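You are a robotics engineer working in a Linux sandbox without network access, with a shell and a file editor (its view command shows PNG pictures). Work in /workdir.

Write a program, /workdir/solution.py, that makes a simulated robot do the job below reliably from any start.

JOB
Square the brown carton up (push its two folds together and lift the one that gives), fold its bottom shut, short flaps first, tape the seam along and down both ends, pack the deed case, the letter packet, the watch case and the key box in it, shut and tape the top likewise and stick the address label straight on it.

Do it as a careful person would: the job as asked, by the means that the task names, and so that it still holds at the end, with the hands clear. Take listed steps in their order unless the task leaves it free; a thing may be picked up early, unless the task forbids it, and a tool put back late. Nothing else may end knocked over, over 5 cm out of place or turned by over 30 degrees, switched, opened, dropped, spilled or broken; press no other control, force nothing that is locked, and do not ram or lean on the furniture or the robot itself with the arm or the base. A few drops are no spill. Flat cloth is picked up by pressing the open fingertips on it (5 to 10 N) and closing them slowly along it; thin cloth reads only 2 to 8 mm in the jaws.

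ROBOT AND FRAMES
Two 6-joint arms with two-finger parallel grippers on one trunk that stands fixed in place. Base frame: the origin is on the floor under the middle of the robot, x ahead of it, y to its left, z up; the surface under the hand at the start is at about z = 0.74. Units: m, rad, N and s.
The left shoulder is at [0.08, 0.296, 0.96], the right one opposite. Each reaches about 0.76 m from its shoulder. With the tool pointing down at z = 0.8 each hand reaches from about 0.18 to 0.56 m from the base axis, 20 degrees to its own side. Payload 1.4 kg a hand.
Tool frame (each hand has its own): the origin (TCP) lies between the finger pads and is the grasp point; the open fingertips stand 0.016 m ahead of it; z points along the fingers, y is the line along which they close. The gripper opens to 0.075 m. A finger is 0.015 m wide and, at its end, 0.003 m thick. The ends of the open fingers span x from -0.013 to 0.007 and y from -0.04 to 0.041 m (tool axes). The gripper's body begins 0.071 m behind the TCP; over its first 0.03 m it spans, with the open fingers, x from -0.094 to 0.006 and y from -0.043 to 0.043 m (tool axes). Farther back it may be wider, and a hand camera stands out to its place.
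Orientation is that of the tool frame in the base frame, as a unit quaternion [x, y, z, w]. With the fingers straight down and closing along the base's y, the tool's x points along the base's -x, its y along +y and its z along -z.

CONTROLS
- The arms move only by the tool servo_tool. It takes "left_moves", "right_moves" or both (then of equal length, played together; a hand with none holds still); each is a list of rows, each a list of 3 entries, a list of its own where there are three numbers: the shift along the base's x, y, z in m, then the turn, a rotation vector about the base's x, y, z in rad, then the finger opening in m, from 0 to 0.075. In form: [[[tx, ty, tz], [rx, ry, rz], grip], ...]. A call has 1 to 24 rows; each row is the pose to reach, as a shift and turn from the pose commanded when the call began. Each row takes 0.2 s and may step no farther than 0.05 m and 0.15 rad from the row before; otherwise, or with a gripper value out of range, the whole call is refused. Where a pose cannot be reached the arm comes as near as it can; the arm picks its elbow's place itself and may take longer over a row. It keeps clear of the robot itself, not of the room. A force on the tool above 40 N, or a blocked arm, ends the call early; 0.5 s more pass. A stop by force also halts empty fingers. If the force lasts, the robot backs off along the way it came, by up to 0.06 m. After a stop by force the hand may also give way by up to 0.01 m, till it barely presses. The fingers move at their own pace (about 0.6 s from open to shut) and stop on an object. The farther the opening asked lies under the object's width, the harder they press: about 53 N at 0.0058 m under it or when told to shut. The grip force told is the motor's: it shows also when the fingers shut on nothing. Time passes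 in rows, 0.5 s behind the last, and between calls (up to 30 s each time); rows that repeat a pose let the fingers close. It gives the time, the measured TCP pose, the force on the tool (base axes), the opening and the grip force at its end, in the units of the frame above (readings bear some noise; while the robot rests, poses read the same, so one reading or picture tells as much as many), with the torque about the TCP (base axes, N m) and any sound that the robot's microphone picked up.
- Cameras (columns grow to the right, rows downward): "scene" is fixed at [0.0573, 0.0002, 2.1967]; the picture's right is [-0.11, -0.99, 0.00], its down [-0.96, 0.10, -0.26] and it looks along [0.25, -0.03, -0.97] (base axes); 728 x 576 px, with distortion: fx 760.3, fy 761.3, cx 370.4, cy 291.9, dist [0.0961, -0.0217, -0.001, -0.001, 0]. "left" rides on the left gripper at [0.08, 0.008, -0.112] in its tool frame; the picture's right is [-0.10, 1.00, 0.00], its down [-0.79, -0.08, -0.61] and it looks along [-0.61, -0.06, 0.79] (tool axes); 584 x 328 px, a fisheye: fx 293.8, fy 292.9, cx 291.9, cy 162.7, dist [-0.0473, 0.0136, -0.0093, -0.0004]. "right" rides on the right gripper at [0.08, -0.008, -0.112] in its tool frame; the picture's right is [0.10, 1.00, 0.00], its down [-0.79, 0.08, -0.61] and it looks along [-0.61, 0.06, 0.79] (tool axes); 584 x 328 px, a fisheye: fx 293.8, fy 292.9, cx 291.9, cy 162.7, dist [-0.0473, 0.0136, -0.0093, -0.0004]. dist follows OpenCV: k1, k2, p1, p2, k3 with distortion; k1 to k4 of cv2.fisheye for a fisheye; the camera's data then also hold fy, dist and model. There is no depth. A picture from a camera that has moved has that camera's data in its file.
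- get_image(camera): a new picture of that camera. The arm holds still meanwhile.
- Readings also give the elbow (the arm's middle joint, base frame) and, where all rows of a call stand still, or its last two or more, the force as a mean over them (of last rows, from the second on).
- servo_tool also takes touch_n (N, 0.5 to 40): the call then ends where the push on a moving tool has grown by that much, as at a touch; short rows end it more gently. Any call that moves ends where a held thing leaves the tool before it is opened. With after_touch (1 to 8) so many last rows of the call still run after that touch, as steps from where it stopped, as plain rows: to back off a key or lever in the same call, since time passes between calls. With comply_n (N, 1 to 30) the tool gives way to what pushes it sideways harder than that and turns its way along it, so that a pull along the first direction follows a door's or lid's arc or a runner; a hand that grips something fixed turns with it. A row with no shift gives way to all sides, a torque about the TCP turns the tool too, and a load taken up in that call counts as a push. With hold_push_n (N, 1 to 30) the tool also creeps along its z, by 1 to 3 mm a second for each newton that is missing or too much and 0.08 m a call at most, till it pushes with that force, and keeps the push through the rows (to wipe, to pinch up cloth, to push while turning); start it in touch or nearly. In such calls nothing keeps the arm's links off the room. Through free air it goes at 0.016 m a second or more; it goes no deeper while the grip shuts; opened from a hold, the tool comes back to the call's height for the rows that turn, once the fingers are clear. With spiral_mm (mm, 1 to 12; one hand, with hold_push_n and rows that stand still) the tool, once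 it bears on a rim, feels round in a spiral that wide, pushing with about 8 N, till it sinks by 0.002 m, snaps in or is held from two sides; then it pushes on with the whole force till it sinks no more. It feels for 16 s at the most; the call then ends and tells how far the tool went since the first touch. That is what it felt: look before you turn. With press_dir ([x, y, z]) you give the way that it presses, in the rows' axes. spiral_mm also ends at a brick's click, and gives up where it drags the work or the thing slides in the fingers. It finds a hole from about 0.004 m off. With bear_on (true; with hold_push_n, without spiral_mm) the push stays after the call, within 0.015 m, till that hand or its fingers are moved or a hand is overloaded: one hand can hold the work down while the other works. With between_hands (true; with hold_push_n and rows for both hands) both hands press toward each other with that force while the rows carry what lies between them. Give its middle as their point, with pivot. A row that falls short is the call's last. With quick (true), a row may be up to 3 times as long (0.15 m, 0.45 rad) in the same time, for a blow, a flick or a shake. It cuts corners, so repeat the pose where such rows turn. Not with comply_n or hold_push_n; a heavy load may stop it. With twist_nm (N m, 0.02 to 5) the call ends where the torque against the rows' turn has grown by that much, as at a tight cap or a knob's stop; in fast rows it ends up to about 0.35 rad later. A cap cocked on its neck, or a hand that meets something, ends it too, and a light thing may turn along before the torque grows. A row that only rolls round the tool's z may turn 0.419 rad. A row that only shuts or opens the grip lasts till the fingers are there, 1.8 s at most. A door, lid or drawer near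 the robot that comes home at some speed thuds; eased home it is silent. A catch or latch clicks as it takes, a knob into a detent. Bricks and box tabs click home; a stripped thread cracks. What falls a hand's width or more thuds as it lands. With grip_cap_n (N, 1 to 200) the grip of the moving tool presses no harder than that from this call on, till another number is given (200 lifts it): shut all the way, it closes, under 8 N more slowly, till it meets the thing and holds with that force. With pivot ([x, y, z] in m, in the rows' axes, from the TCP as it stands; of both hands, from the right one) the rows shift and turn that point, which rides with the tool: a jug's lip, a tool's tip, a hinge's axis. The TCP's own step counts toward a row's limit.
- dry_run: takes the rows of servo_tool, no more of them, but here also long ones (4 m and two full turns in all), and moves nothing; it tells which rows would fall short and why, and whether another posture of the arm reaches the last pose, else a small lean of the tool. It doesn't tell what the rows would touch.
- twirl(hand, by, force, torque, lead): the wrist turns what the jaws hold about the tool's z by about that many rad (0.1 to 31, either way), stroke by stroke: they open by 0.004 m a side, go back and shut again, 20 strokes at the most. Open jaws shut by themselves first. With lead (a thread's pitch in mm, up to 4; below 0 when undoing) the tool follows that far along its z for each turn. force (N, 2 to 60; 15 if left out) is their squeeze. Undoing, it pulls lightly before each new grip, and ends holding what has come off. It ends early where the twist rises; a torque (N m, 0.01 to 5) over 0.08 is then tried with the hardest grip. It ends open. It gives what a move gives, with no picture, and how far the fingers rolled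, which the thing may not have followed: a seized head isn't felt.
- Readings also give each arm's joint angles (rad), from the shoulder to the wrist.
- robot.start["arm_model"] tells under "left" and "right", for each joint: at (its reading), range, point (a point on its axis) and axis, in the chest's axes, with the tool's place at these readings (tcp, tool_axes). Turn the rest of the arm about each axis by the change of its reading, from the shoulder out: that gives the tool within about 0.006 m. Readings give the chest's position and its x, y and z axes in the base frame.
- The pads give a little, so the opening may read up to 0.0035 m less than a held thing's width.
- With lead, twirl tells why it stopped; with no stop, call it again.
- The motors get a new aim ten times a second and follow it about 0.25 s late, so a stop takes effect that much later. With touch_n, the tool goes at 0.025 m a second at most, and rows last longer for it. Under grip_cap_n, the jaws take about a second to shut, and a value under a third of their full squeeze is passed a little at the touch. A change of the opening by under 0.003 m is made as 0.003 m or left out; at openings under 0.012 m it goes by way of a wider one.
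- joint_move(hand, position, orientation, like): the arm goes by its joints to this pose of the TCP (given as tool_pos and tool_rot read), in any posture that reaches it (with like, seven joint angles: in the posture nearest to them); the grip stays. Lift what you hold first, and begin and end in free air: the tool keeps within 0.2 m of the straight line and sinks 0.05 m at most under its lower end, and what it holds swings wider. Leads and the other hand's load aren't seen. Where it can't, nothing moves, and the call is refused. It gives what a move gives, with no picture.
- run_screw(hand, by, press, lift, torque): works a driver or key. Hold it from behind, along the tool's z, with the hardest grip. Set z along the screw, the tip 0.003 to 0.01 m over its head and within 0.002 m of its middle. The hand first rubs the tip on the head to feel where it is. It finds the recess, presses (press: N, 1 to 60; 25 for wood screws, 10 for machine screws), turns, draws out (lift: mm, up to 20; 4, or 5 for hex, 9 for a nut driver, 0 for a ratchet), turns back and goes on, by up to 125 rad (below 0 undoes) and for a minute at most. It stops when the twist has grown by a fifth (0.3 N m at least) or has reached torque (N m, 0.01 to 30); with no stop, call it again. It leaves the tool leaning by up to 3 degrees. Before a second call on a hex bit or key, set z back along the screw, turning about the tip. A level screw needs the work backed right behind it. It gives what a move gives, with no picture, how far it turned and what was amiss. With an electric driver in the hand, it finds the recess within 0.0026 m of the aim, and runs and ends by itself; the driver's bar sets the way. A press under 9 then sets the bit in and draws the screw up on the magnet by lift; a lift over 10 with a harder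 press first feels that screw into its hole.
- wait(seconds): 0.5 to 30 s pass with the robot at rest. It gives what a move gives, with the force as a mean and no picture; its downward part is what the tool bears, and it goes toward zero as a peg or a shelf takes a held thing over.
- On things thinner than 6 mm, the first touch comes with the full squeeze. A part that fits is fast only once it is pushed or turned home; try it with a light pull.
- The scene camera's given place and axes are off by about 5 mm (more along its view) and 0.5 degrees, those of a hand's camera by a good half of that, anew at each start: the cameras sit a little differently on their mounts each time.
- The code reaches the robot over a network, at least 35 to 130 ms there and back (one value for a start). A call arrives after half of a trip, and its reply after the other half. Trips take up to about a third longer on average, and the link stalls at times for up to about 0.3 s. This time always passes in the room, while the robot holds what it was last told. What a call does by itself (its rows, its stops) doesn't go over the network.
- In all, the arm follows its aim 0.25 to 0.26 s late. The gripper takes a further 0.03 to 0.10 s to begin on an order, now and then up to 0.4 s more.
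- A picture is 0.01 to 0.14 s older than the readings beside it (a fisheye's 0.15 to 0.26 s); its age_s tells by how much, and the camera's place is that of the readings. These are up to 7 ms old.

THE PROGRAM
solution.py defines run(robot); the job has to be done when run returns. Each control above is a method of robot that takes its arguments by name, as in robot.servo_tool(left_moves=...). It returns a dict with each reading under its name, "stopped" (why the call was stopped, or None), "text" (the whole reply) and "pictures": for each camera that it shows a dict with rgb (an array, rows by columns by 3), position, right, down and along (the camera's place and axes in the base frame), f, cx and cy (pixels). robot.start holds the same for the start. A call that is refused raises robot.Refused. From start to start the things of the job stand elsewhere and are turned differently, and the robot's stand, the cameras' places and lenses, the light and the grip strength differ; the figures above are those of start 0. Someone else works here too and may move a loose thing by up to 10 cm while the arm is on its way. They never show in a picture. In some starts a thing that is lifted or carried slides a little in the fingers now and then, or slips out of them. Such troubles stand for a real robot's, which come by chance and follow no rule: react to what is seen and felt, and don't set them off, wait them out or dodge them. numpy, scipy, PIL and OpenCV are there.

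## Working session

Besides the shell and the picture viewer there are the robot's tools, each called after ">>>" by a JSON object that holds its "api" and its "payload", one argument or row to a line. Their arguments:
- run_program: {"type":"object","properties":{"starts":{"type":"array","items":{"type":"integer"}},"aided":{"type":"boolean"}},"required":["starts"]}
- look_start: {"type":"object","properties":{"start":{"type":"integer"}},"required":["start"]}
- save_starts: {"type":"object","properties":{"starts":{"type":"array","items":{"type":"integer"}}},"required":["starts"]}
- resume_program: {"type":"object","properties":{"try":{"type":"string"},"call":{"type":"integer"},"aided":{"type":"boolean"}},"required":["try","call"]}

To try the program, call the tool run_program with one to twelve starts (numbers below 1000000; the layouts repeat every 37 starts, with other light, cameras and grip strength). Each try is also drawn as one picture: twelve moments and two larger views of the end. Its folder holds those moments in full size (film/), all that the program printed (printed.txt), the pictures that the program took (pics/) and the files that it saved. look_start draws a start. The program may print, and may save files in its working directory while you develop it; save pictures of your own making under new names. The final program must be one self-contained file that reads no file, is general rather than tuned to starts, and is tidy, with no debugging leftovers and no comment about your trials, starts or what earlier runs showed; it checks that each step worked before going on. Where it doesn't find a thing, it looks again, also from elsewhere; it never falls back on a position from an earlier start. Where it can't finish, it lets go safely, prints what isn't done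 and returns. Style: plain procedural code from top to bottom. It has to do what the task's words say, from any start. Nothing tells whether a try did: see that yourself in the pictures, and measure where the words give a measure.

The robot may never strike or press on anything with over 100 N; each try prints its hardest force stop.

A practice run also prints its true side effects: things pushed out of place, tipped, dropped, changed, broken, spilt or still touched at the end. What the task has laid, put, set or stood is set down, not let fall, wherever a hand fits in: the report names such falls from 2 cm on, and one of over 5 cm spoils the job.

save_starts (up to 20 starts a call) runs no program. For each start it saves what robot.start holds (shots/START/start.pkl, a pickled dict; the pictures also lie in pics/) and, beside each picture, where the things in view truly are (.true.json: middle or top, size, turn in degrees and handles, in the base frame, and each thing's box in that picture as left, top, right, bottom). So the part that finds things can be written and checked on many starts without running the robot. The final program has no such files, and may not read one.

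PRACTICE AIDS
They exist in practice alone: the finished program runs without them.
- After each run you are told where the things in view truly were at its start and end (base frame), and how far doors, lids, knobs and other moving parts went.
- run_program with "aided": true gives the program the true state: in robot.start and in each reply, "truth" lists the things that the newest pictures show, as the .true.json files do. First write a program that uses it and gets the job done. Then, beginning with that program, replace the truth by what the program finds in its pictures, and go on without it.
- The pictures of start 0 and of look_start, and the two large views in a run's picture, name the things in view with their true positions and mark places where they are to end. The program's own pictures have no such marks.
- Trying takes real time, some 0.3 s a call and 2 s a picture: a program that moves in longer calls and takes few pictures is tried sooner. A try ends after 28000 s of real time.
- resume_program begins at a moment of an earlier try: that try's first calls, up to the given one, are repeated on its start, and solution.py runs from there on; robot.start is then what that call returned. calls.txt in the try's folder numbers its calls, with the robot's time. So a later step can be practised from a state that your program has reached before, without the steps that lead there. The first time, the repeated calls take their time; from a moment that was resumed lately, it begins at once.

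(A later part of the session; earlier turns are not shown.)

```bash
cd /workdir; cat dev/dv.py dev/fake.py dev/ed.py dev/ck.py dev/world.py dev/sheet.py; cat dev/seq_clamp.py; cat solution.py
```

```text
"""dev harness: builds the program from src/, adds logging, checkpoints and truth"""
import glob,os,pickle,sys,types,copy
import numpy as np
np.set_printoptions(precision=3,suppress=True,linewidth=170)
def source(): return ''.join(open(f).read() for f in sorted(glob.glob('/workdir/dev/src/*.py')))
J=types.ModuleType('job'); open('/tmp/job.py','w').write(source()); exec(compile(source(),'/tmp/job.py','exec'),J.__dict__)
STOPLEN=[110]; TR={}; LOG=[]; VIEWS=[]
def fake(): return type(getattr(J.STATE['robot'],'robot',J.STATE['robot'])).__name__=='Fake'
class Spy:
    def __init__(s,r): s.robot=r; s.start=r.start; s.Refused=r.Refused
    def servo_tool(s,**k):
        r=s.robot.servo_tool(**k)
        if r['stopped']: print('   STOP t%.0f'%r['time_s'],r['stopped'][:STOPLEN[0]])
        for l in r['text'].split('\n'):
            if 'heard: rip' in l: print('rip',end=' '); continue
            if 'stops so far' not in l and not l.startswith(('time_s','left_','right_','chest','left joints','right joints','stopped')): print('   NOTE t%.0f'%r['time_s'],l[:170])
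        return r
    def wait(s,**k): return s.robot.wait(**k)
    def joint_move(s,**k): return s.robot.joint_move(**k)
    def get_image(s,camera):
        r=s.robot.get_image(camera=camera)
        for t in r.get('truth') or []: TR[t['name']]=t
        s.last=r; return r
_play=J.play
def play(paths,jaws=(),**k):
    worst={}
    for h,P in paths.items():
        o=J.other_hand(h)
        for i,p in enumerate(P):
            op=paths[o][min(i,len(paths[o])-1)] if o in paths else J.ARM[o]['aim']
            names=['table','plate']+[n for n,t in J.THINGS.items() for b in t['boxes']]+['arm','ik']
            g=np.r_[J.gaps(h,p,J.arm_balls(o,op,J.ARM[o]['opening'])),min(J.reach_margin(h,p),.01)]; g[0]+=.006; g[-2]+=.005
            for n,d in zip(names,g):
                if n not in QUIET and d<worst.get((h[0],n),(-.001,))[0]: worst[h[0],n]=(round(float(d),3),i,len(P))
    if worst: print('   WARN',worst,where())
    if not fake() and any(n=='plate' and v[0]<-.012 or n=='ik' and v[0]<-.1 for (h,n),v in worst.items()): raise RuntimeError('plate or ik')
    ok=_play(paths,jaws,**k)
    if ok and not fake():
        for h in paths:
            q=J.joints_for(h,J.ARM[h]['sent'])
            if q is not None: LOG.append((h,q,J.read_joints(h),J.motor_torques(h)))
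    return ok
QUIET={'carton'}
J.play=play
_look=J.look
def look(c):
    v=_look(c); VIEWS.append(v); v['rgb']=J.STATE['robot'].last['pictures'][c]['rgb']; v['lens']={k:x for k,x in J.STATE['robot'].last['pictures'][c].items() if k!='rgb'}
    v['truth']=J.STATE['robot'].last.get('truth'); v['arm']=copy.deepcopy(J.ARM); v['t']=J.STATE['reply']['time_s']; return v
J.look=look
def start(robot,name=None):
    spy=Spy(robot)
    if 'left_tool_pos' not in spy.start: spy.start=robot.wait(seconds=.5)
    J.begin(spy)
    if name:
        a,b,c,t=pickle.load(open('/workdir/dev/ck/%s.pkl'%name,'rb')); J.STATE.update(a); J.ARM.update(b); J.THINGS.update(c); TR.update(t)
        if fake(): robot.cmd={h:J.ARM[h]['sent'] for h in J.HANDS}; J.STATE['reply']=robot.out()
def state(): return {k:v for k,v in J.STATE.items() if k not in('robot','reply') and k[0]!='rays'}
def mark(name):
    if fake(): return
    J.pause()
    pickle.dump((state(),J.ARM,J.THINGS,TR),open('/workdir/dev/ck/%s.pkl'%name,'wb'))
    open('/workdir/dev/ck/%s.txt'%name,'w').write('%s %.1f'%(os.getcwd(),J.STATE['reply']['time_s']))
def finish():
    if fake(): return
    pickle.dump(([{k:x for k,x in v.items() if k not in('rays','colour')} for v in VIEWS],LOG,state(),J.ARM,J.THINGS),open('views.pkl','wb'))
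def st(h,tag=''):
    if fake(): return
    p,R=J.true_pose(h); a=J.ARM[h]['aim']; r=J.STATE['reply']
    print(tag,h[0],'t%.0f'%r['time_s'],p,'err',((p-a[0])*1000).round(1),np.degrees(J.rotvec(R@a[1].T)).round(1),'F',r[h+'_force'],'w',r[h+'_gripper_width'])
def carton(tag='',cam='scene'):
    J.look(cam); out=[]
    for t in J.STATE['robot'].last.get('truth') or []:
        n=t['name']
        if n=='brown carton': out.append('C %s yaw %s tilt %s'%(t['centre'],t['yaw'],t['tilt']))
        elif n=='brown carton inside': out.append('I %s'%t['top'])
        elif n.startswith('brown carton') and 'now' in t and abs(t['now'])>=1 and 'back wall' not in n: out.append(''.join(w[:2] for w in n.split()[2:4])+' %.0f'%t['now'])
    print(tag,'' if fake() else ' | '.join(sorted(out)))
def load(run):
    """offline: views of a run, with the program's state as at its end"""
    d=sorted(glob.glob('/workdir/runs/*'),key=os.path.getmtime)[-1] if run=='last' else glob.glob('/workdir/runs/%s*'%run)[0]
    V,L,a,b,c=pickle.load(open(d+'/views.pkl','rb'))
    for k in [k for k in J.STATE if k[0]=='rays']: del J.STATE[k]
    J.STATE.update(a); J.ARM.update(b); J.THINGS.clear(); J.THINGS.update(c)
    for v in V:
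        if v['camera']!='scene': J.STATE['reply']={v['camera']+'_joint angles':np.insert(v['joints'],2,0)}
        v.update(J.view_of(v['camera'],dict(v['lens'],rgb=v['rgb'])))
    return V,L
def pixels(v,P):
    import cam
    c=dict(v['lens']); p,R=J.camera_pose(v); c['position']=p; c['right'],c['down'],c['along']=R.T; c['dist']=np.array(c['dist']); c['rgb']=v['rgb']
    return c if P is None else cam.project(c,P)
def from_truth(s):
    from layouts import truth
    T=dict(TR) if s is None else {**truth(s),**TR}
    for n,(size,_) in J.GOODS.items():
      if n in T: J.note(n,[*T[n]['centre'][:2],np.radians(T[n]['yaw'])],J.standing(size))
    t=T['address label']; a=np.radians(t['yaw']+90); J.note('feeder',[t['centre'][0]+.026*np.cos(a),t['centre'][1]+.026*np.sin(a),a],J.standing(J.FEEDER))
    if 'red tape gun' not in T: return
    t=T['red tape gun']; J.note('gun',[*t['centre'][:2],np.radians(t['yaw'])],J.standing([.11,.11,.06])+[.033,.007,0],J.standing([.13,.022,.045])+[-.088,-.017,0],J.standing([.07,.05,.06])+[.12,-.037,0])
X,Y,Z=np.eye(3); rad=np.radians; deg=np.degrees

def walls(t=''):
    J.look('scene'); r=J.STATE['reply']
    if fake(): return
    new={x['name'][13:]:x for x in J.STATE['robot'].last.get('truth') or [] if x['name'].startswith('brown carton ')}
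    a=[180-x['now'] if n=='back wall' else x['now'] for n,x in new.items() if n.endswith('wall') and 'now' in x]
    print(t,'t%.0f'%r['time_s'],r['left_force'],r['right_force'],'a',a[:1],*['%s%s'%(h[0],new[h+' wall']['centre']) for h in ('left','right','back') if h+' wall' in new][:2],
      *['%s%s %.0f'%(h[0],e[0],new['%s %s flap'%(h,e)]['now']) for e in('bottom','top') for h in('left','right','front','back') if abs(new.get('%s %s flap'%(h,e),{'now':0})['now'])>=1])
    return a[0] if a else None

def true_rim(look=True):
    if look: J.look('scene')
    l,r=(np.array(TR['brown carton %s wall'%h]['centre']) for h in J.HANDS); d=l-r
    yaw=np.arctan2(-d[0],d[1]); c=(l+r)/2+[0,0,.051]-np.array(GAUGE)
    J.note('carton',[c[0],c[1],yaw],J.standing([.17,.26,c[2]-.74+.08]))
    return c,J.yawed(yaw)
GAUGE=[.007,.004,0]

def gun_spot():
    t=TR['red tape gun']; return np.array([t['centre'][0]-GAUGE[0],t['centre'][1]-GAUGE[1],rad(t['yaw'])])
def gun(tag='',cams=('scene',)):
    for c in cams:
        J.look(c)
        if fake(): return
        for t in J.STATE['robot'].last.get('truth') or []:
            if 'tape' in t['name'] or 'gun' in t['name']: print(tag,c,{k:v for k,v in t.items() if k not in('box',)})
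def P(*a,**k): assert J.play(*a,**k)
def M(*a,**k): assert J.move(*a,**k)
R,L='right','left'

def roller(tag,rim):
    if fake(): return
    p,A=J.true_pose(R); r=(p+A@J.ARM[R]['point']-rim[0])@rim[1]; a=J.ARM[R]['aim']; w=(a[0]+a[1]@J.ARM[R]['point']-rim[0])@rim[1]; rp=J.STATE['reply']
    print(tag,'t%.0f'%rp['time_s'],'roller',(r*1000).round(0),'err',((r-w)*1000).round(1),'rot',deg(J.rotvec(A@a[1].T)).round(1),'F',rp['right_force'],rp['right_ft_torque'])

_loc=J.find_carton
def find_carton(*a,**k):
    if fake(): return np.pi/2
    r=_loc(*a,**k); T={t['name']:t for t in J.STATE['robot'].last.get('truth') or []}; i=T.get('brown carton inside'); f=J.STATE.get('fit')
    print('  carton t%.0f'%J.STATE['reply']['time_s'],r and round(deg(r)),J.THINGS['carton']['spot'],f and '%.2f'%f[0],f and f[1]*1000,'true',i and (i['top'],i['yaw']),
      *['%s%s %.0f'%(h[0],e[0],T['brown carton %s %s flap'%(h,e)]['now']) for e in('bottom','top') for h in('left','right','front','back') if abs(T.get('brown carton %s %s flap'%(h,e),{'now':0})['now'])>=1])
    return r
J.find_carton=find_carton
def pick_gun(g,s=None):
    J.carry_nothing(R); s=J.STATE['gun spot'] if s is None else s; J.ARM[R]['opening']=.06; J.THINGS.pop('gun',None)
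    J.travel({R:J.at_gun(s,g,.1)}); M({R:[J.at_gun(s,g)]},.02); J.set_opening([R],0); J.carry_gun(g); M({R:[J.at_gun(s,g,.15)]},.02); J.STATE['gun spot']=s
def drop_gun(g):
    s=J.STATE['gun spot']; J.travel({R:J.at_gun(s,g,.1)}); M({R:[J.at_gun(s,g,.01)]},.02); M({R:[J.at_gun(s,g,0)]},.004); J.carry_nothing(R); P({R:[J.ARM[R]['aim']]}); J.set_opening([R],.06); M({R:[J.at_gun(s,g,.12)]})
    J.note('gun',s,J.standing([.11,.11,.06])+[.033,.007,0],J.standing([.13,.022,.045])+[-.088,-.017,0],J.standing([.07,.05,.06])+[.12,-.037,0])

def where():
    import traceback
    return ' '.join('%s:%d'%(f.name,f.lineno) for f in traceback.extract_stack() if f.filename.endswith(('job.py','solution.py')) and f.name not in('move','play'))

_find=J.find
def find(name,views):
    if fake(): return True
    r=_find(name,views); t={t['name']:t for t in J.STATE['robot'].last.get('truth') or []}.get({'gun':'red tape gun','feeder':'address label'}.get(name,name))
    s=J.THINGS[name]['spot'] if r else None
    print('  find',name,views[0]['camera'],s,'%.2f'%J.STATE['fit'] if r else '','err',r and t and (((s[:2]-t['centre'][:2])*1000).round(),round(deg(J.wrap(s[2]-rad(t['yaw']),np.pi/2)))))
    return r
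J.find=find
_op=J.opening_of
def opening_of(h):
    if not fake(): return _op(h)
    f=sys._getframe(1)
    return f.f_locals.get('width',.021 if 'gun' in f.f_code.co_name else .003) if J.ARM.get(h) and J.ARM[h]['opening']==0 else _op(h)
J.opening_of=opening_of
def label(tag,cams=('right',)):
    for c in cams:
        J.look(c)
    if not fake(): print(tag,J.STATE['reply']['left_force'],J.STATE['reply']['left_gripper_width'],[{k:v for k,v in t.items() if k not in('box','name','size')} for t in J.STATE['robot'].last.get('truth') or [] if 'address' in t['name']])
"""kinematic stand-in: python fake.py START [lx,ly,lz rx,ry,rz]"""
import sys,pickle,importlib.util
sys.path.insert(0,'/workdir/dev')
from kin import *
from layouts import truth
class Fake:
    class Refused(Exception): pass
    fake=True
    def __init__(s,n,start=None):
        s.start=start or pickle.load(open(f'/workdir/shots/{n}/start.pkl','rb')); s.T=list(truth(n).values()); s.start['truth']=s.T
        s.r=dict(s.start); s.cmd={h:(np.array(s.r[h+'_tool_pos']),Rot.from_quat(s.r[h+'_tool_rot']).as_matrix()) for h in('left','right')}
    def out(s):
        r=dict(s.r); r['stopped']=None; r['text']='time_s'
        for h,(p,R) in s.cmd.items():
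            r[h+'_tool_pos']=p; r[h+'_tool_rot']=Rot.from_matrix(R).as_quat(); q=ik(h,p,R)
            if q is not None: r[h+'_joint angles']=np.insert(q,2,0)
            r[h+'_mean force']=[0,0,0]
        return r
    def servo_tool(s,left_moves=None,right_moves=None,**kw):
        for h,m in (('left',left_moves),('right',right_moves)):
            if m:
                a=np.array([[0,0,0]]+[r[0] for r in m]); assert np.linalg.norm(np.diff(a,axis=0),axis=1).max()<=(.15 if kw.get('quick') else .05)
                s.cmd[h]=(s.cmd[h][0]+m[-1][0],rv(m[-1][1])@s.cmd[h][1]); s.r[h+'_gripper_width']=m[-1][2]
        s.r['time_s']+=.2*len(left_moves or right_moves)+.6
        return s.out()
    def wait(s,seconds): s.r['time_s']+=seconds; return s.out()
    def get_image(s,camera): return {'pictures':s.start['pictures'],'truth':s.T}
if __name__=='__main__':
    f=Fake(int(sys.argv[1]))
    D=np.array([[-1,0,0],[0,1,0],[0,0,-1.]])
    for h,a in zip(('left','right'),sys.argv[2:]):
        f.cmd[h]=(np.array(eval(a),float),D)
    f.start.update(f.out())
    sp=importlib.util.spec_from_file_location('s','/workdir/solution.py'); m=importlib.util.module_from_spec(sp); sp.loader.exec_module(m); m.run(f)
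    print('time',f.r['time_s'])
def sub(f,a,b):
    import glob
    f=glob.glob('/workdir/dev/src/%s*'%f)[0] if len(f)==1 else f
    s=open(f).read(); assert s.count(a)==1,(f,a,s.count(a)); open(f,'w').write(s.replace(a,b))
def fun(f,name,new):
    """replaces a top-level function"""
    import glob,re
    f=glob.glob('/workdir/dev/src/%s*'%f)[0] if len(f)==1 else f
    s=open(f).read(); m=re.search(r'^def %s\(.*?(?=^\S|\Z)'%name,s+'',re.S|re.M); assert m,name
    m=re.compile(r'^def %s\(.*\n(?:(?:[ \t].*)?\n)*'%name,re.M).search(s); old=m.group(0); tail=old[len(old.rstrip('\n')):]
    open(f,'w').write(s.replace(old,(new.strip('\n')+tail) if new else ''))
import sys,glob,os
for n in sys.argv[1:] or [os.path.basename(f)[:-4] for f in sorted(glob.glob('/workdir/dev/ck/*.txt'),key=os.path.getmtime)[-12:]]:
    d,t=open('/workdir/dev/ck/%s.txt'%n).read().split()
    L=[l.split() for l in open(d+'/calls.txt') if 'wait' in l]
    print(n,os.path.basename(d),min(L,key=lambda l:abs(float(l[1])-float(t))))
"""layouts from the truth, and a drawing of THINGS"""
import sys,pickle; sys.path.insert(0,'/workdir/dev')
from dv import *
import fake as F, cv2
from layouts import truth
from PIL import Image
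def build(s):
    f=F.Fake(s); J.STATE.clear(); J.begin(f); v=J.view_of('scene',f.start['pictures']['scene']); J.find_table(v); J.find_poster(v); T=truth(s); miss=[]
    for n,(size,_) in J.GOODS.items():
        if n in T: J.note(n,[*T[n]['centre'][:2],rad(T[n]['yaw'])],J.standing(size))
        elif not J.find_good(n,[v]): miss.append(n)
    t=T['address label']; J.note('feeder',[*t['centre'][:2],J.wrap(rad(t['yaw']+90))],J.standing(J.FEEDER)+.026*X,J.standing([*J.LABEL,.0002])+J.FEEDER*Z)
    if 'brown carton' in T: t=T['brown carton']; J.note('carton',[*t['centre'][:2],J.wrap(rad(t['yaw']+90))],J.FLAT)
    elif not J.find_flat_carton(v): miss.append('carton')
    if 'red tape gun' in T: t=T['red tape gun']; J.note_gun([*t['centre'][:2],rad(t['yaw'])])
    else: miss.append('gun')
    return dict(J.THINGS),J.STATE['table edges'],miss
def load_world(s):
    T,E,_=pickle.load(open('/workdir/dev/worlds.pkl','rb'))[s]; f=F.Fake(s); start(f); J.THINGS.update(T); J.STATE['table edges']=E; return f
K=300
def px(p): return (np.stack([.8-p[...,1],.95-p[...,0]],-1)*K).astype(np.int32)
COL={'carton':(200,160,90),'gun':(255,90,0),'feeder':(0,0,0),'poster':(255,255,255),'deed case':(150,0,30),'letter packet':(255,150,220),'watch case':(0,0,255),'key box':(0,110,0)}
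def draw(tag,things=None,im=None,fill=True):
    if im is None:
        im=np.full((int(.85*K),int(1.6*K),3),90,np.uint8); a,b=px(J.STATE['table edges']); cv2.rectangle(im,a,b,(130,180,170),-1); cv2.putText(im,str(tag),(3,15),0,.5,(255,255,0),1)
        cv2.drawMarker(im,px(np.array([.41,0])),(255,0,255),0,8)
    for n,t in (things or J.THINGS).items():
        for m,A,h in t['boxes']:
            q=px(m+np.array([[-1,-1,0],[-1,1,0],[1,1,0],[1,-1,0]])*h@A.T)
            cv2.fillPoly(im,[q],COL.get(n,(255,0,255))) if fill else cv2.polylines(im,[q],True,COL.get(n,(255,0,255)),2)
    cv2.drawMarker(im,px(np.array([.41,0])),(255,0,255),0,8)
    return im
def sheet(ims,cols=4):
    ims=ims+[ims[0]*0]*(-len(ims)%cols); Image.fromarray(np.vstack([np.hstack(ims[i:i+cols]) for i in range(0,len(ims),cols)])).save('/workdir/v/a.png')
if __name__=='__main__':
    W=[];ims=[]; K=200
    for s in range(37):
        W.append(build(s)); ims.append(draw(s))
        if W[-1][2]: print(s,W[-1][2])
    pickle.dump(W,open('/workdir/dev/worlds.pkl','wb')); sheet(ims,6)
import sys,glob,os
from PIL import Image, ImageDraw
# usage: sheet.py run pattern cols scale [crop l,t,r,b] [indices]
def last(): return sorted(glob.glob('/workdir/runs/*'),key=os.path.getmtime)[-1]
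a=sys.argv[1:]
run=last() if a[0]=='last' else glob.glob('/workdir/runs/%s*'%a[0])[0]
fs=[]
for pat in a[1].split(','): fs+=glob.glob(run+'/'+(pat if '/' in pat else 'pics/*'+pat)+'*.png')
fs=sorted(set(fs),key=lambda f:(int(os.path.basename(f).split('_')[0]) if os.path.basename(f)[0].isdigit() else 0,f))
fs=[f for f in fs if not os.path.basename(f).startswith('000_')]
cols=int(a[2]);sc=float(a[3])
crop=tuple(map(int,a[4].split(','))) if len(a)>4 and a[4]!='-' else None
if len(a)>5: fs=eval('fs[%s]'%a[5]) if ':' in a[5] else [fs[int(i)] for i in a[5].split(',')]
ims=[]
for f in fs:
    im=Image.open(f).convert('RGB')
    if crop and (im.size[0]>600 or 'scene' not in a[1]): im=im.crop(crop)
    im=im.resize((int(im.size[0]*sc),int(im.size[1]*sc)),Image.LANCZOS)
    ImageDraw.Draw(im).text((3,3),os.path.basename(f)[:-4],fill=(255,255,0)); ims.append(im)
w=max(i.size[0] for i in ims);h=max(i.size[1] for i in ims)
W=Image.new('RGB',(w*min(cols,len(ims)),h*-(-len(ims)//cols)))
for i,im in enumerate(ims): W.paste(im,((i%cols)*w,(i//cols)*h))
W.save('/workdir/v/a.png'); print(run,len(ims),W.size)
import sys; sys.path.insert(0,'/workdir/dev')
from dv import *
def run(robot):
    start(robot)
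    try:
        J.park(); v=J.look('scene'); J.find_table_edge(v); from_truth(4); J.find_flat_carton(v)
        print(J.calibrate(),J.THINGS['carton']['spot']); QUIET.add('gun')
        s0=J.THINGS['carton']['spot']; s1=np.array([.41,.07,0]); T=J.together; F=J.folds_held
        def show(t):
            J.look('scene'); r=J.STATE['reply']
            if not fake(): print(t,'t%.0f'%r['time_s'],r['left_force'],r['right_force'],TR['brown carton back wall']['centre'],TR['brown carton back wall']['now'],[TR.get('brown carton %s wall'%h,{}).get('centre') for h in J.HANDS])
        for h in J.HANDS: J.ARM[h]['opening']=0
        J.travel(F(s0,0,lean=.1,gap=.012,above=.06)); J.move(T([F(s0,0,lean=.1,gap=.012,above=.01)]))
        J.move(T([F(s0,0,lean=.1,gap=.012),F(s0,6,lean=.1)]),step=.004)
        J.move(T([F(s1,6,lean=.1)]),step=.015); J.move(T([F(s1,0,gap=.006)]))
        J.play(T([F(s1,f) for f in np.linspace(2,16,6)]+[F(s1,16,a) for a in np.linspace(.035,.2,5)])); show('open')
        J.play(T([F(s1,np.interp(a,[.2,.6,1.57],[14,6,6]),a) for a in np.linspace(.2,np.pi/2,16)]))
        mid=J.placed(np.array([0,0,.083]),s1); A=J.yawed(s1[2]); g=(0,.025,-1.13)
        C=lambda f,gap=0,g=g:J.clamped(mid,A,g,f,gap)
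        J.move({'left':[F(s1,0,1.57,gap=.02,above=.002)['left'],F(s1,0,1.57,gap=.025,above=.05)['left'],C(0,.02)['left']]}); J.set_opening(['left'],.06)
        J.move({'left':[C(0,.001)['left']]},step=.01)
        J.move({'right':[C(1.5,0,(0,.055,-1.13))['right']]},step=.015,turn=.08)
        J.ARM['right']['opening']=.06; J.move({'right':[C(1.5)['right']]},step=.008)
        J.move(T([C(1.5),C(4),C(8),C(12)]),step=.006); show('clamp'); mark('clamp%d'%(1000*J.ARM['left']['offset'][3]))
        P=lambda f,up,F=12:J.clamped(np.array([.41,.07-.05*f/1.57,.74+.131*np.sin(f)+.083*np.cos(f)+up]),J.rot([0,f,0]),g,F)
        for a,b in ((0,.3),(.3,.8),(.8,np.pi/2)):
            J.move(T([P(f,.015) for f in np.linspace(a,b,5)]),step=.015,turn=.08); show(b)
        J.move(T([P(np.pi/2,0)]),step=.004); show('down'); mark('stood%d'%(1000*J.ARM['left']['offset'][3]))
    finally: finish()
import sys; sys.path.insert(0,'/workdir/dev')
from dv import *
def run(robot):
    start(robot,'labelup19')
    try:
        H=.1052; top=J.top_of(H); c=top[0]+top[1]@[.036,0,0]; s=np.array([c[0],c[1],J.wrap(J.THINGS['carton']['spot'][2],np.pi)-np.pi/2])
        g=(0,.4,-1); O=lambda up=0,back=0,dip=0:J.on_label(s,H+up,g,back,dip)
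        def press(along,F=0,above=0,w=.045): return J.tip_pose(c+top[1]@[0,along,above+.002],top[1]@J.axes_from(-Z*.8+Y*.6,-Y),-F*Z)
        J.set_opening([R],.045); J.travel({R:press(-.1,0,.06)})
        J.travel({L:O(.08,0,-.1)},.6); label('over')
        for up in (.05,.03,.015,.008): M({L:[O(up,0,-.05)]},.005); label(up)
        st(L); M({R:[press(-.03,0,.01)]},.015); M({R:[press(-.03,0),press(-.03,6)]},.004); label('press',[L,R]); mark('labellaid19')
        P({L:[O(.008+.005*t,0,-.05) for t in (.3,.6,1)]},{L:.01}); label('open',[L,R])
        M({L:[J.shifted(O(.013,0,-.05),top[1]@[0,.03,0])]},.004); label('out',[L,R]); M({L:[O(.06,.06)]}); label('gone',[L,'scene',R]); J.park([L])
        M({R:[press(.05,6),press(-.05,6)]},.008); M({R:[press(-.05,0,.01),press(-.1,0,.08)]}); label('wiped',[R]); J.park(); label('end',['scene']); print(s); mark('labelled19')
    except (J.Trouble,AssertionError) as e: print(e); walls('end')
    finally: finish()
```

```bash
cd /workdir; ls runs | tail -40 | tr '\n' ' '; ls runs/044*; ls dev dev/ck | tr '\n' ' '; python dev/ck.py sq19 cal443 free19; cat runs/044_start19/printed.txt | cut -c1-220 | head -40
```

```text
040_start4 041_start19 041_start25 041_start35 042_start19 043_start19 044_start19 045_start19 046_start19 047_start19 048_start19 049_start19 050_start19 051_start19 052_start19 053_start19 054_start19 055_start19 056_start19 057_start19 058_start19 059_start19 060_start19 061_start19 062_start19 063_start19 064_start19 065_start19 066_start19 067_start19 068_start19 069_start19 070_start19 071_start19 072_start19 073_start19 074_start19 075_start19 076_start19 077_start19 calls.txt
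film.png
printed.txt
solution.py
views.pkl
dev: __pycache__ aim.py body.py calfit.py calglob.py calglob2.py cam.py ck ck.py dv.py ed.py fake.py gunik.py kin.py layouts.py lib.py orient.py plan.py reach.py seq_clamp.py sheet.py src t1.py t2.py t3.py t4.py t5.py t6.py world.py worlds.pkl  dev/ck: a.pkl a.txt c443.pkl c443.txt cal.pkl cal.txt cal443.pkl cal443.txt clamp.pkl clamp.txt clamp19.pkl clamp19.txt clamp20.pkl clamp20.txt clamp26.pkl clamp26.txt down19.pkl down19.txt edge19.pkl edge19.txt far19.pkl far19.txt free.pkl free.txt free19.pkl free19.txt gun19.pkl gun19.txt gunup.pkl gunup.txt half19.pkl half19.txt labelheld19.pkl labelheld19.txt labellaid19.pkl labellaid19.txt labelled19.pkl labelled19.txt labelup19.pkl labelup19.txt left.pkl left.txt long19.pkl long19.txt near19.pkl near19.txt one19.pkl one19.txt open19.pkl open19.txt packed19.pkl packed19.txt pin.pkl pin.txt pinch19.pkl pinch19.txt pinched.pkl pinched.txt r19.pkl r19.txt r2.pkl r2.txt roll19.pkl roll19.txt sealed19.pkl sealed19.txt short19.pkl short19.txt shut19.pkl shut19.txt slid.pkl slid.txt sq.pkl sq.txt sq19.pkl sq19.txt staged19.pkl staged19.txt stood.pkl stood.txt stood19.pkl stood19.txt stood20.pkl stood20.txt stood26.pkl stood26.txt strip19.pkl strip19.txt taped19.pkl taped19.txt topgun19.pkl topgun19.txt topshort19.pkl topshort19.txt topshut19.pkl topshut19.txt turned19.pkl turned19.txt two19.pkl two19.txt up.pkl up.txt wall19.pkl wall19.txt sq19 044_start19 ['58', '90.3', 's', 'wait']
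cal443 043_start19 ['49', '73.0', 's', 'wait']
free19 046_start19 ['86', '127.2', 's', 'wait']
up t89 [1.9, 4.7, 3.8] [0.5, -3.2, 8.1] a [93.1] l[0.423, 0.207, 0.827] r[0.425, -0.037, 0.824]
clamp t102 [-0.1, 14.4, 0.4] [-0.1, -14.1, 3.7] a [89.4] l[0.428, 0.202, 0.824] r[0.427, -0.042, 0.824]
0.3 t105 [-0.7, -0.4, 0.5] [-0.1, -0.7, -1.1] a [54.5] l[0.394, 0.202, 0.82] r[0.431, -0.029, 0.885]
```

View /workdir/start0/pics/000_scene.png

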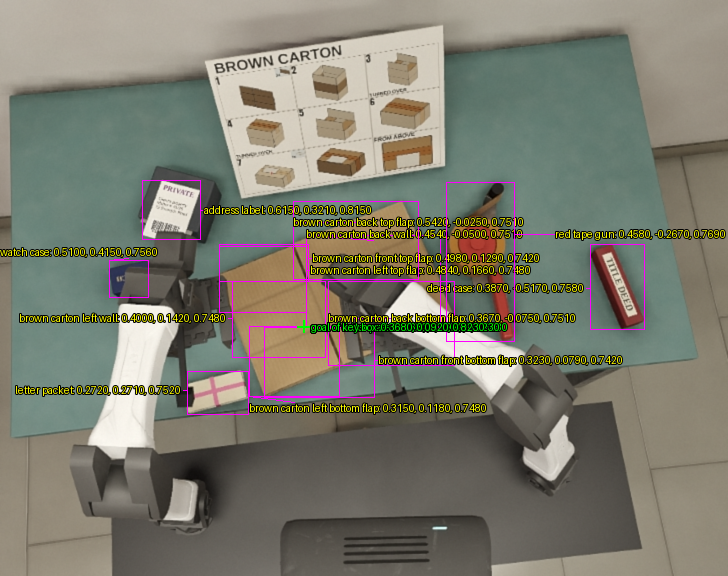

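```bash
cd /workdir; for r in 043 044 046 068 070 072 073; do echo "== $r"; sed -n '4,$p' runs/${r}_start19/solution.py | grep -v finally; done
```

```text
== 043
    start(robot)
    try:
        J.park(); v=J.look('scene'); J.find_table_edge(v); from_truth(None); J.find_flat_carton(v)
        print(J.calibrate(),J.THINGS['carton']['spot']); QUIET.update(['gun']); mark('cal%d'%(1000*J.THINGS['carton']['spot'][0]))
        s0=J.THINGS['carton']['spot']; s1=np.array([.41,.045,0]); T=J.together; F=J.folds_held
        for h in J.HANDS: J.ARM[h]['opening']=0
        J.travel(F(s0,0,lean=.1,gap=.012,above=.06)); J.move(T([F(s0,0,lean=.1,gap=.012,above=.01)]))
        J.move(T([F(s0,0,lean=.1,gap=.012),F(s0,6,lean=.1)]),step=.004)
        J.move(T([F(s1,6,lean=.1)]),step=.015); J.move(T([F(s1,0,gap=.006)]))
        J.play(T([F(s1,f) for f in np.linspace(2,16,6)]+[F(s1,16,a) for a in np.linspace(.035,.2,5)]))
        J.play(T([F(s1,np.interp(a,[.2,.6,1.57],[14,6,6]),a) for a in np.linspace(.2,np.pi/2,16)])); walls('up'); mark('sq19')
        mid=J.placed(np.array([0,0,.083]),s1); A=J.yawed(s1[2]); g=(0,.025,-1.13)
        C=lambda f,gap=0,g=g:J.clamped(mid,A,g,f,gap)
        J.move({'left':[F(s1,0,1.57,gap=.02,above=.002)['left'],F(s1,0,1.57,gap=.025,above=.05)['left'],C(0,.02)['left']]}); J.set_opening(['left'],.06)
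        J.move({'left':[C(0,.001)['left']]},step=.01)
        J.move({'right':[C(1.5,0,(0,.055,-1.13))['right']]},step=.015,turn=.08)
        J.ARM['right']['opening']=.06; J.move({'right':[C(1.5)['right']]},step=.008)
        J.move(T([C(1.5),C(4),C(8),C(12)]),step=.006); walls('clamp'); mark('clamp19')
        P=lambda f,up,F=12:J.clamped(np.array([.41,.045-.03*f/1.57,.74+.131*np.sin(f)+.083*np.cos(f)+up]),J.rot([0,f,0]),g,F)
        for a,b in ((0,.3),(.3,.8),(.8,np.pi/2)):
            J.move(T([P(f,.015) for f in np.linspace(a,b,5)]),step=.015,turn=.08)
            if (walls(b) or 90)<75: return
        J.move(T([P(np.pi/2,0)]),step=.004); walls('down'); mark('stood19')
== 044
    start(robot,'cal443')
    try:
        QUIET.update(['gun'])
        s0=J.THINGS['carton']['spot']; s1=np.array([.415,.075,0]); T=J.together; F=J.folds_held
        for h in J.HANDS: J.ARM[h]['opening']=0
        J.travel(F(s0,0,lean=.1,gap=.012,above=.06)); J.move(T([F(s0,0,lean=.1,gap=.012,above=.01)]))
        J.move(T([F(s0,0,lean=.1,gap=.012),F(s0,6,lean=.1)]),step=.004)
        J.move(T([F(s1,6,lean=.1)]),step=.015); J.move(T([F(s1,0,gap=.006)]))
        J.play(T([F(s1,f) for f in np.linspace(2,16,6)]+[F(s1,16,a) for a in np.linspace(.035,.2,5)]))
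        J.play(T([F(s1,np.interp(a,[.2,.6,1.57],[14,6,6]),a) for a in np.linspace(.2,np.pi/2,16)])); walls('up'); mark('sq19')
        mid=J.placed(np.array([0,0,.083]),s1); A=J.yawed(s1[2]); g=(0,.025,-1.13)
        C=lambda f,gap=0,g=g:J.clamped(mid,A,g,f,gap)
        J.move({'left':[F(s1,0,1.57,gap=.02,above=.002)['left'],F(s1,0,1.57,gap=.025,above=.05)['left'],C(0,.02)['left']]}); J.set_opening(['left'],.06)
        J.move({'left':[C(0,.001)['left']]},step=.01)
        J.move({'right':[C(1.5,0,(0,.055,-1.13))['right']]},step=.015,turn=.08)
        J.ARM['right']['opening']=.06; J.move({'right':[C(1.5)['right']]},step=.008)
        J.move(T([C(1.5),C(4),C(8),C(12)]),step=.006); walls('clamp'); mark('clamp19')
        P=lambda f,up,F=12:J.clamped(np.array([.415,.075-.05*f/1.57,.74+.131*np.sin(f)+.083*np.cos(f)+up]),J.rot([0,f,0]),g,F)
        for a,b in ((0,.3),(.3,.8),(.8,np.pi/2)):
            J.move(T([P(f,.015) for f in np.linspace(a,b,5)]),step=.015,turn=.08)
            if (walls(b) or 90)<75: return
        J.move(T([P(np.pi/2,0)]),step=.004); walls('down'); mark('stood19')
== 046
    start(robot,'stood19')
    try:
        QUIET.update(['gun']); T=J.together; g=(0,.025,-1.13)
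        def P(F,gap=0,up=0,lean=1.33): return J.clamped(np.array([.40,-.02,.871+up]),J.rot([0,1.57,0]),g,F,gap,lean=lean)
        J.move(T([P(0,.005,.003),P(0,.02,.02),P(0,.04,.07,1.25)]),step=.01); walls('free')
        rim=true_rim(False); print(rim[0],J.rotvec(rim[1])); mark('free19')
        rim=(rim[0],np.eye(3)); S=J.on_short_flaps
        for h in J.HANDS: J.ARM[h]['opening']=.07
        J.travel(S(rim,0,.9,gap=.04))
        J.move(T([S(rim,0,.9,gap=.005),S(rim,0,.9,2.5)]),step=.006); walls('touch')
        lean=lambda f:np.interp(f,[0,1.57,2.2],[.9,.55,.45])
        for a,b in ((0,.7),(.7,1.57),(1.57,2.1)):
            J.play(T([S(rim,f,lean(f),3.5) for f in np.linspace(a,b,8)])); walls(b)
        J.move(T([S(rim,1.57,.55),S(rim,1.0,.6,gap=.04)]),step=.01); walls('off'); J.pause(5); walls('later'); mark('short19')
    except J.Trouble as e: print(e)
== 068
    start(robot,'strip19')
    try:
        H=.1836; g=J.gun_grip(1,.2,-.038)
        J.turn_to(np.array([.41,.02,np.pi]),H); J.look(L); mark('turned19'); top=J.top_of(H)
        J.ARM[L]['opening']=.05; J.travel({L:J.astride_seam(top,.15,0*Z,.04)}); J.look(L); M({L:[J.astride_seam(top,.1,0*Z,.01),J.astride_seam(top,.1,-10*Z)]},.01)
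        pick_gun(g); J.lay_strip(top,g); J.STATE['gun spot']=np.array([.29,-.48,rad(65)]); drop_gun(g); J.locate_carton(J.tube(H)); mark('taped19')
    except (J.Trouble,AssertionError) as e: print(e); walls('end')
== 070
    start(robot,'taped19')
    try:
        H=.1836; LY=J.standing([H,.246,.166])-[.0392,0,0]
        for heights,toward,body,end in (((.131,.083),.05,LY,[.42,.005,0]),((.083,.0526),.033,J.tube(H),[.40,.005,0])):
            s=J.THINGS['carton']['spot'].copy(); s[2]=J.wrap(s[2],np.pi); end=np.array(end)
            fr=J.tipping(s,end,heights,toward)
            if fake():
                W,r=J.fingertip_ways(fr,.123); p=W[L][5]; b=J.arm_balls(L,p,0); print(r,p[1],((b[0]-fr[1][0])[:,1]-b[1]-.123)[:26])
            J.carry_carton(fr,.123,end,body)
        J.park(); J.locate_carton(body); mark('open19')
    except (J.Trouble,AssertionError) as e: print(e); walls('end')
== 072
def run(robot):
    start(robot,'open19')
    try:
        for n,h,across,floor,sh in (('deed case',R,.036,.008,.015),('letter packet',L,-.03,.008,0),('watch case',L,-.03,.032,0),('key box',L,.036,.044,0)):
            J.locate(n)
            c=J.THINGS['carton']['spot']; s=J.THINGS[n]['spot']; w=J.GOODS[n][0][1]
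            def score(g): return min(J.room(h,J.picking_poses(n,s,g),.075,(n,)),J.room(h,J.packing_poses(h,n,c,g,across,floor),w))
            G=[(t,k,sh) for t in (0,np.pi) for k in (.2,)]; g=max(G,key=score); print(n,g,score(g))
            assert J.take_good(h,n,g)
            J.put_good(h,n,J.packing_poses(h,n,c,g,across,floor)); J.look(h); print([(t['centre'],t['yaw'],t['tilt']) for t in J.STATE['robot'].last['truth'] if t['name']==n])
            if h==R: J.park([R])
        J.park(); J.locate_carton(J.tube(.1836)); mark('packed19')
        rim=J.top_of(.1036); T=J.together
        J.set_opening(J.HANDS,.05); J.travel(J.astride_short_flaps(rim,np.pi/2,reach=.1,tilt=.4)); M(T([J.astride_short_flaps(rim,np.pi/2)]),.015); J.pinch(J.HANDS); st(L); st(R); walls('pinch')
        J.fold_short_flaps(rim); walls('short'); mark('topshort19')
        J.fold_long_flaps(rim); walls('long'); J.locate_carton(J.tube(.1052),free=[R]); mark('topshut19')
    except (J.Trouble,AssertionError) as e: print(e); walls('end')
== 073
    start(robot,'topshut19')
    try:
        J.STATE["turning x"]=.455; J.find_poster(J.look("scene")); H=.1052; g=J.gun_grip(1,.2,-.038)
        def strip():
            J.locate('gun',[R]); s=J.THINGS['gun']['spot']; assert J.take_gun(g)
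            if not fake(): J.grip_as_seen(.2,-.038); print(J.STATE['fit'])
            J.lay_strip(J.top_of(H),g)
            if not fake(): J.grip_as_seen(.2,-.038); print(J.STATE['fit'])
            J.put_gun(s,g); J.locate_carton(J.tube(H))
        strip()
        J.turn_to(np.array([.41,.02,J.THINGS['carton']['spot'][2]+np.pi]),H); J.look(L); top=J.top_of(H)
        J.ARM[L]['opening']=.05; J.travel({L:J.astride_seam(top,.15,0*Z,.04)}); J.look(L); M({L:[J.astride_seam(top,.1,0*Z,.01),J.astride_seam(top,.1,-10*Z)]},.01)
        strip(); J.park(); J.locate_carton(J.tube(H)); mark('sealed19')
    except (J.Trouble,AssertionError) as e: print(e); walls('end')
```

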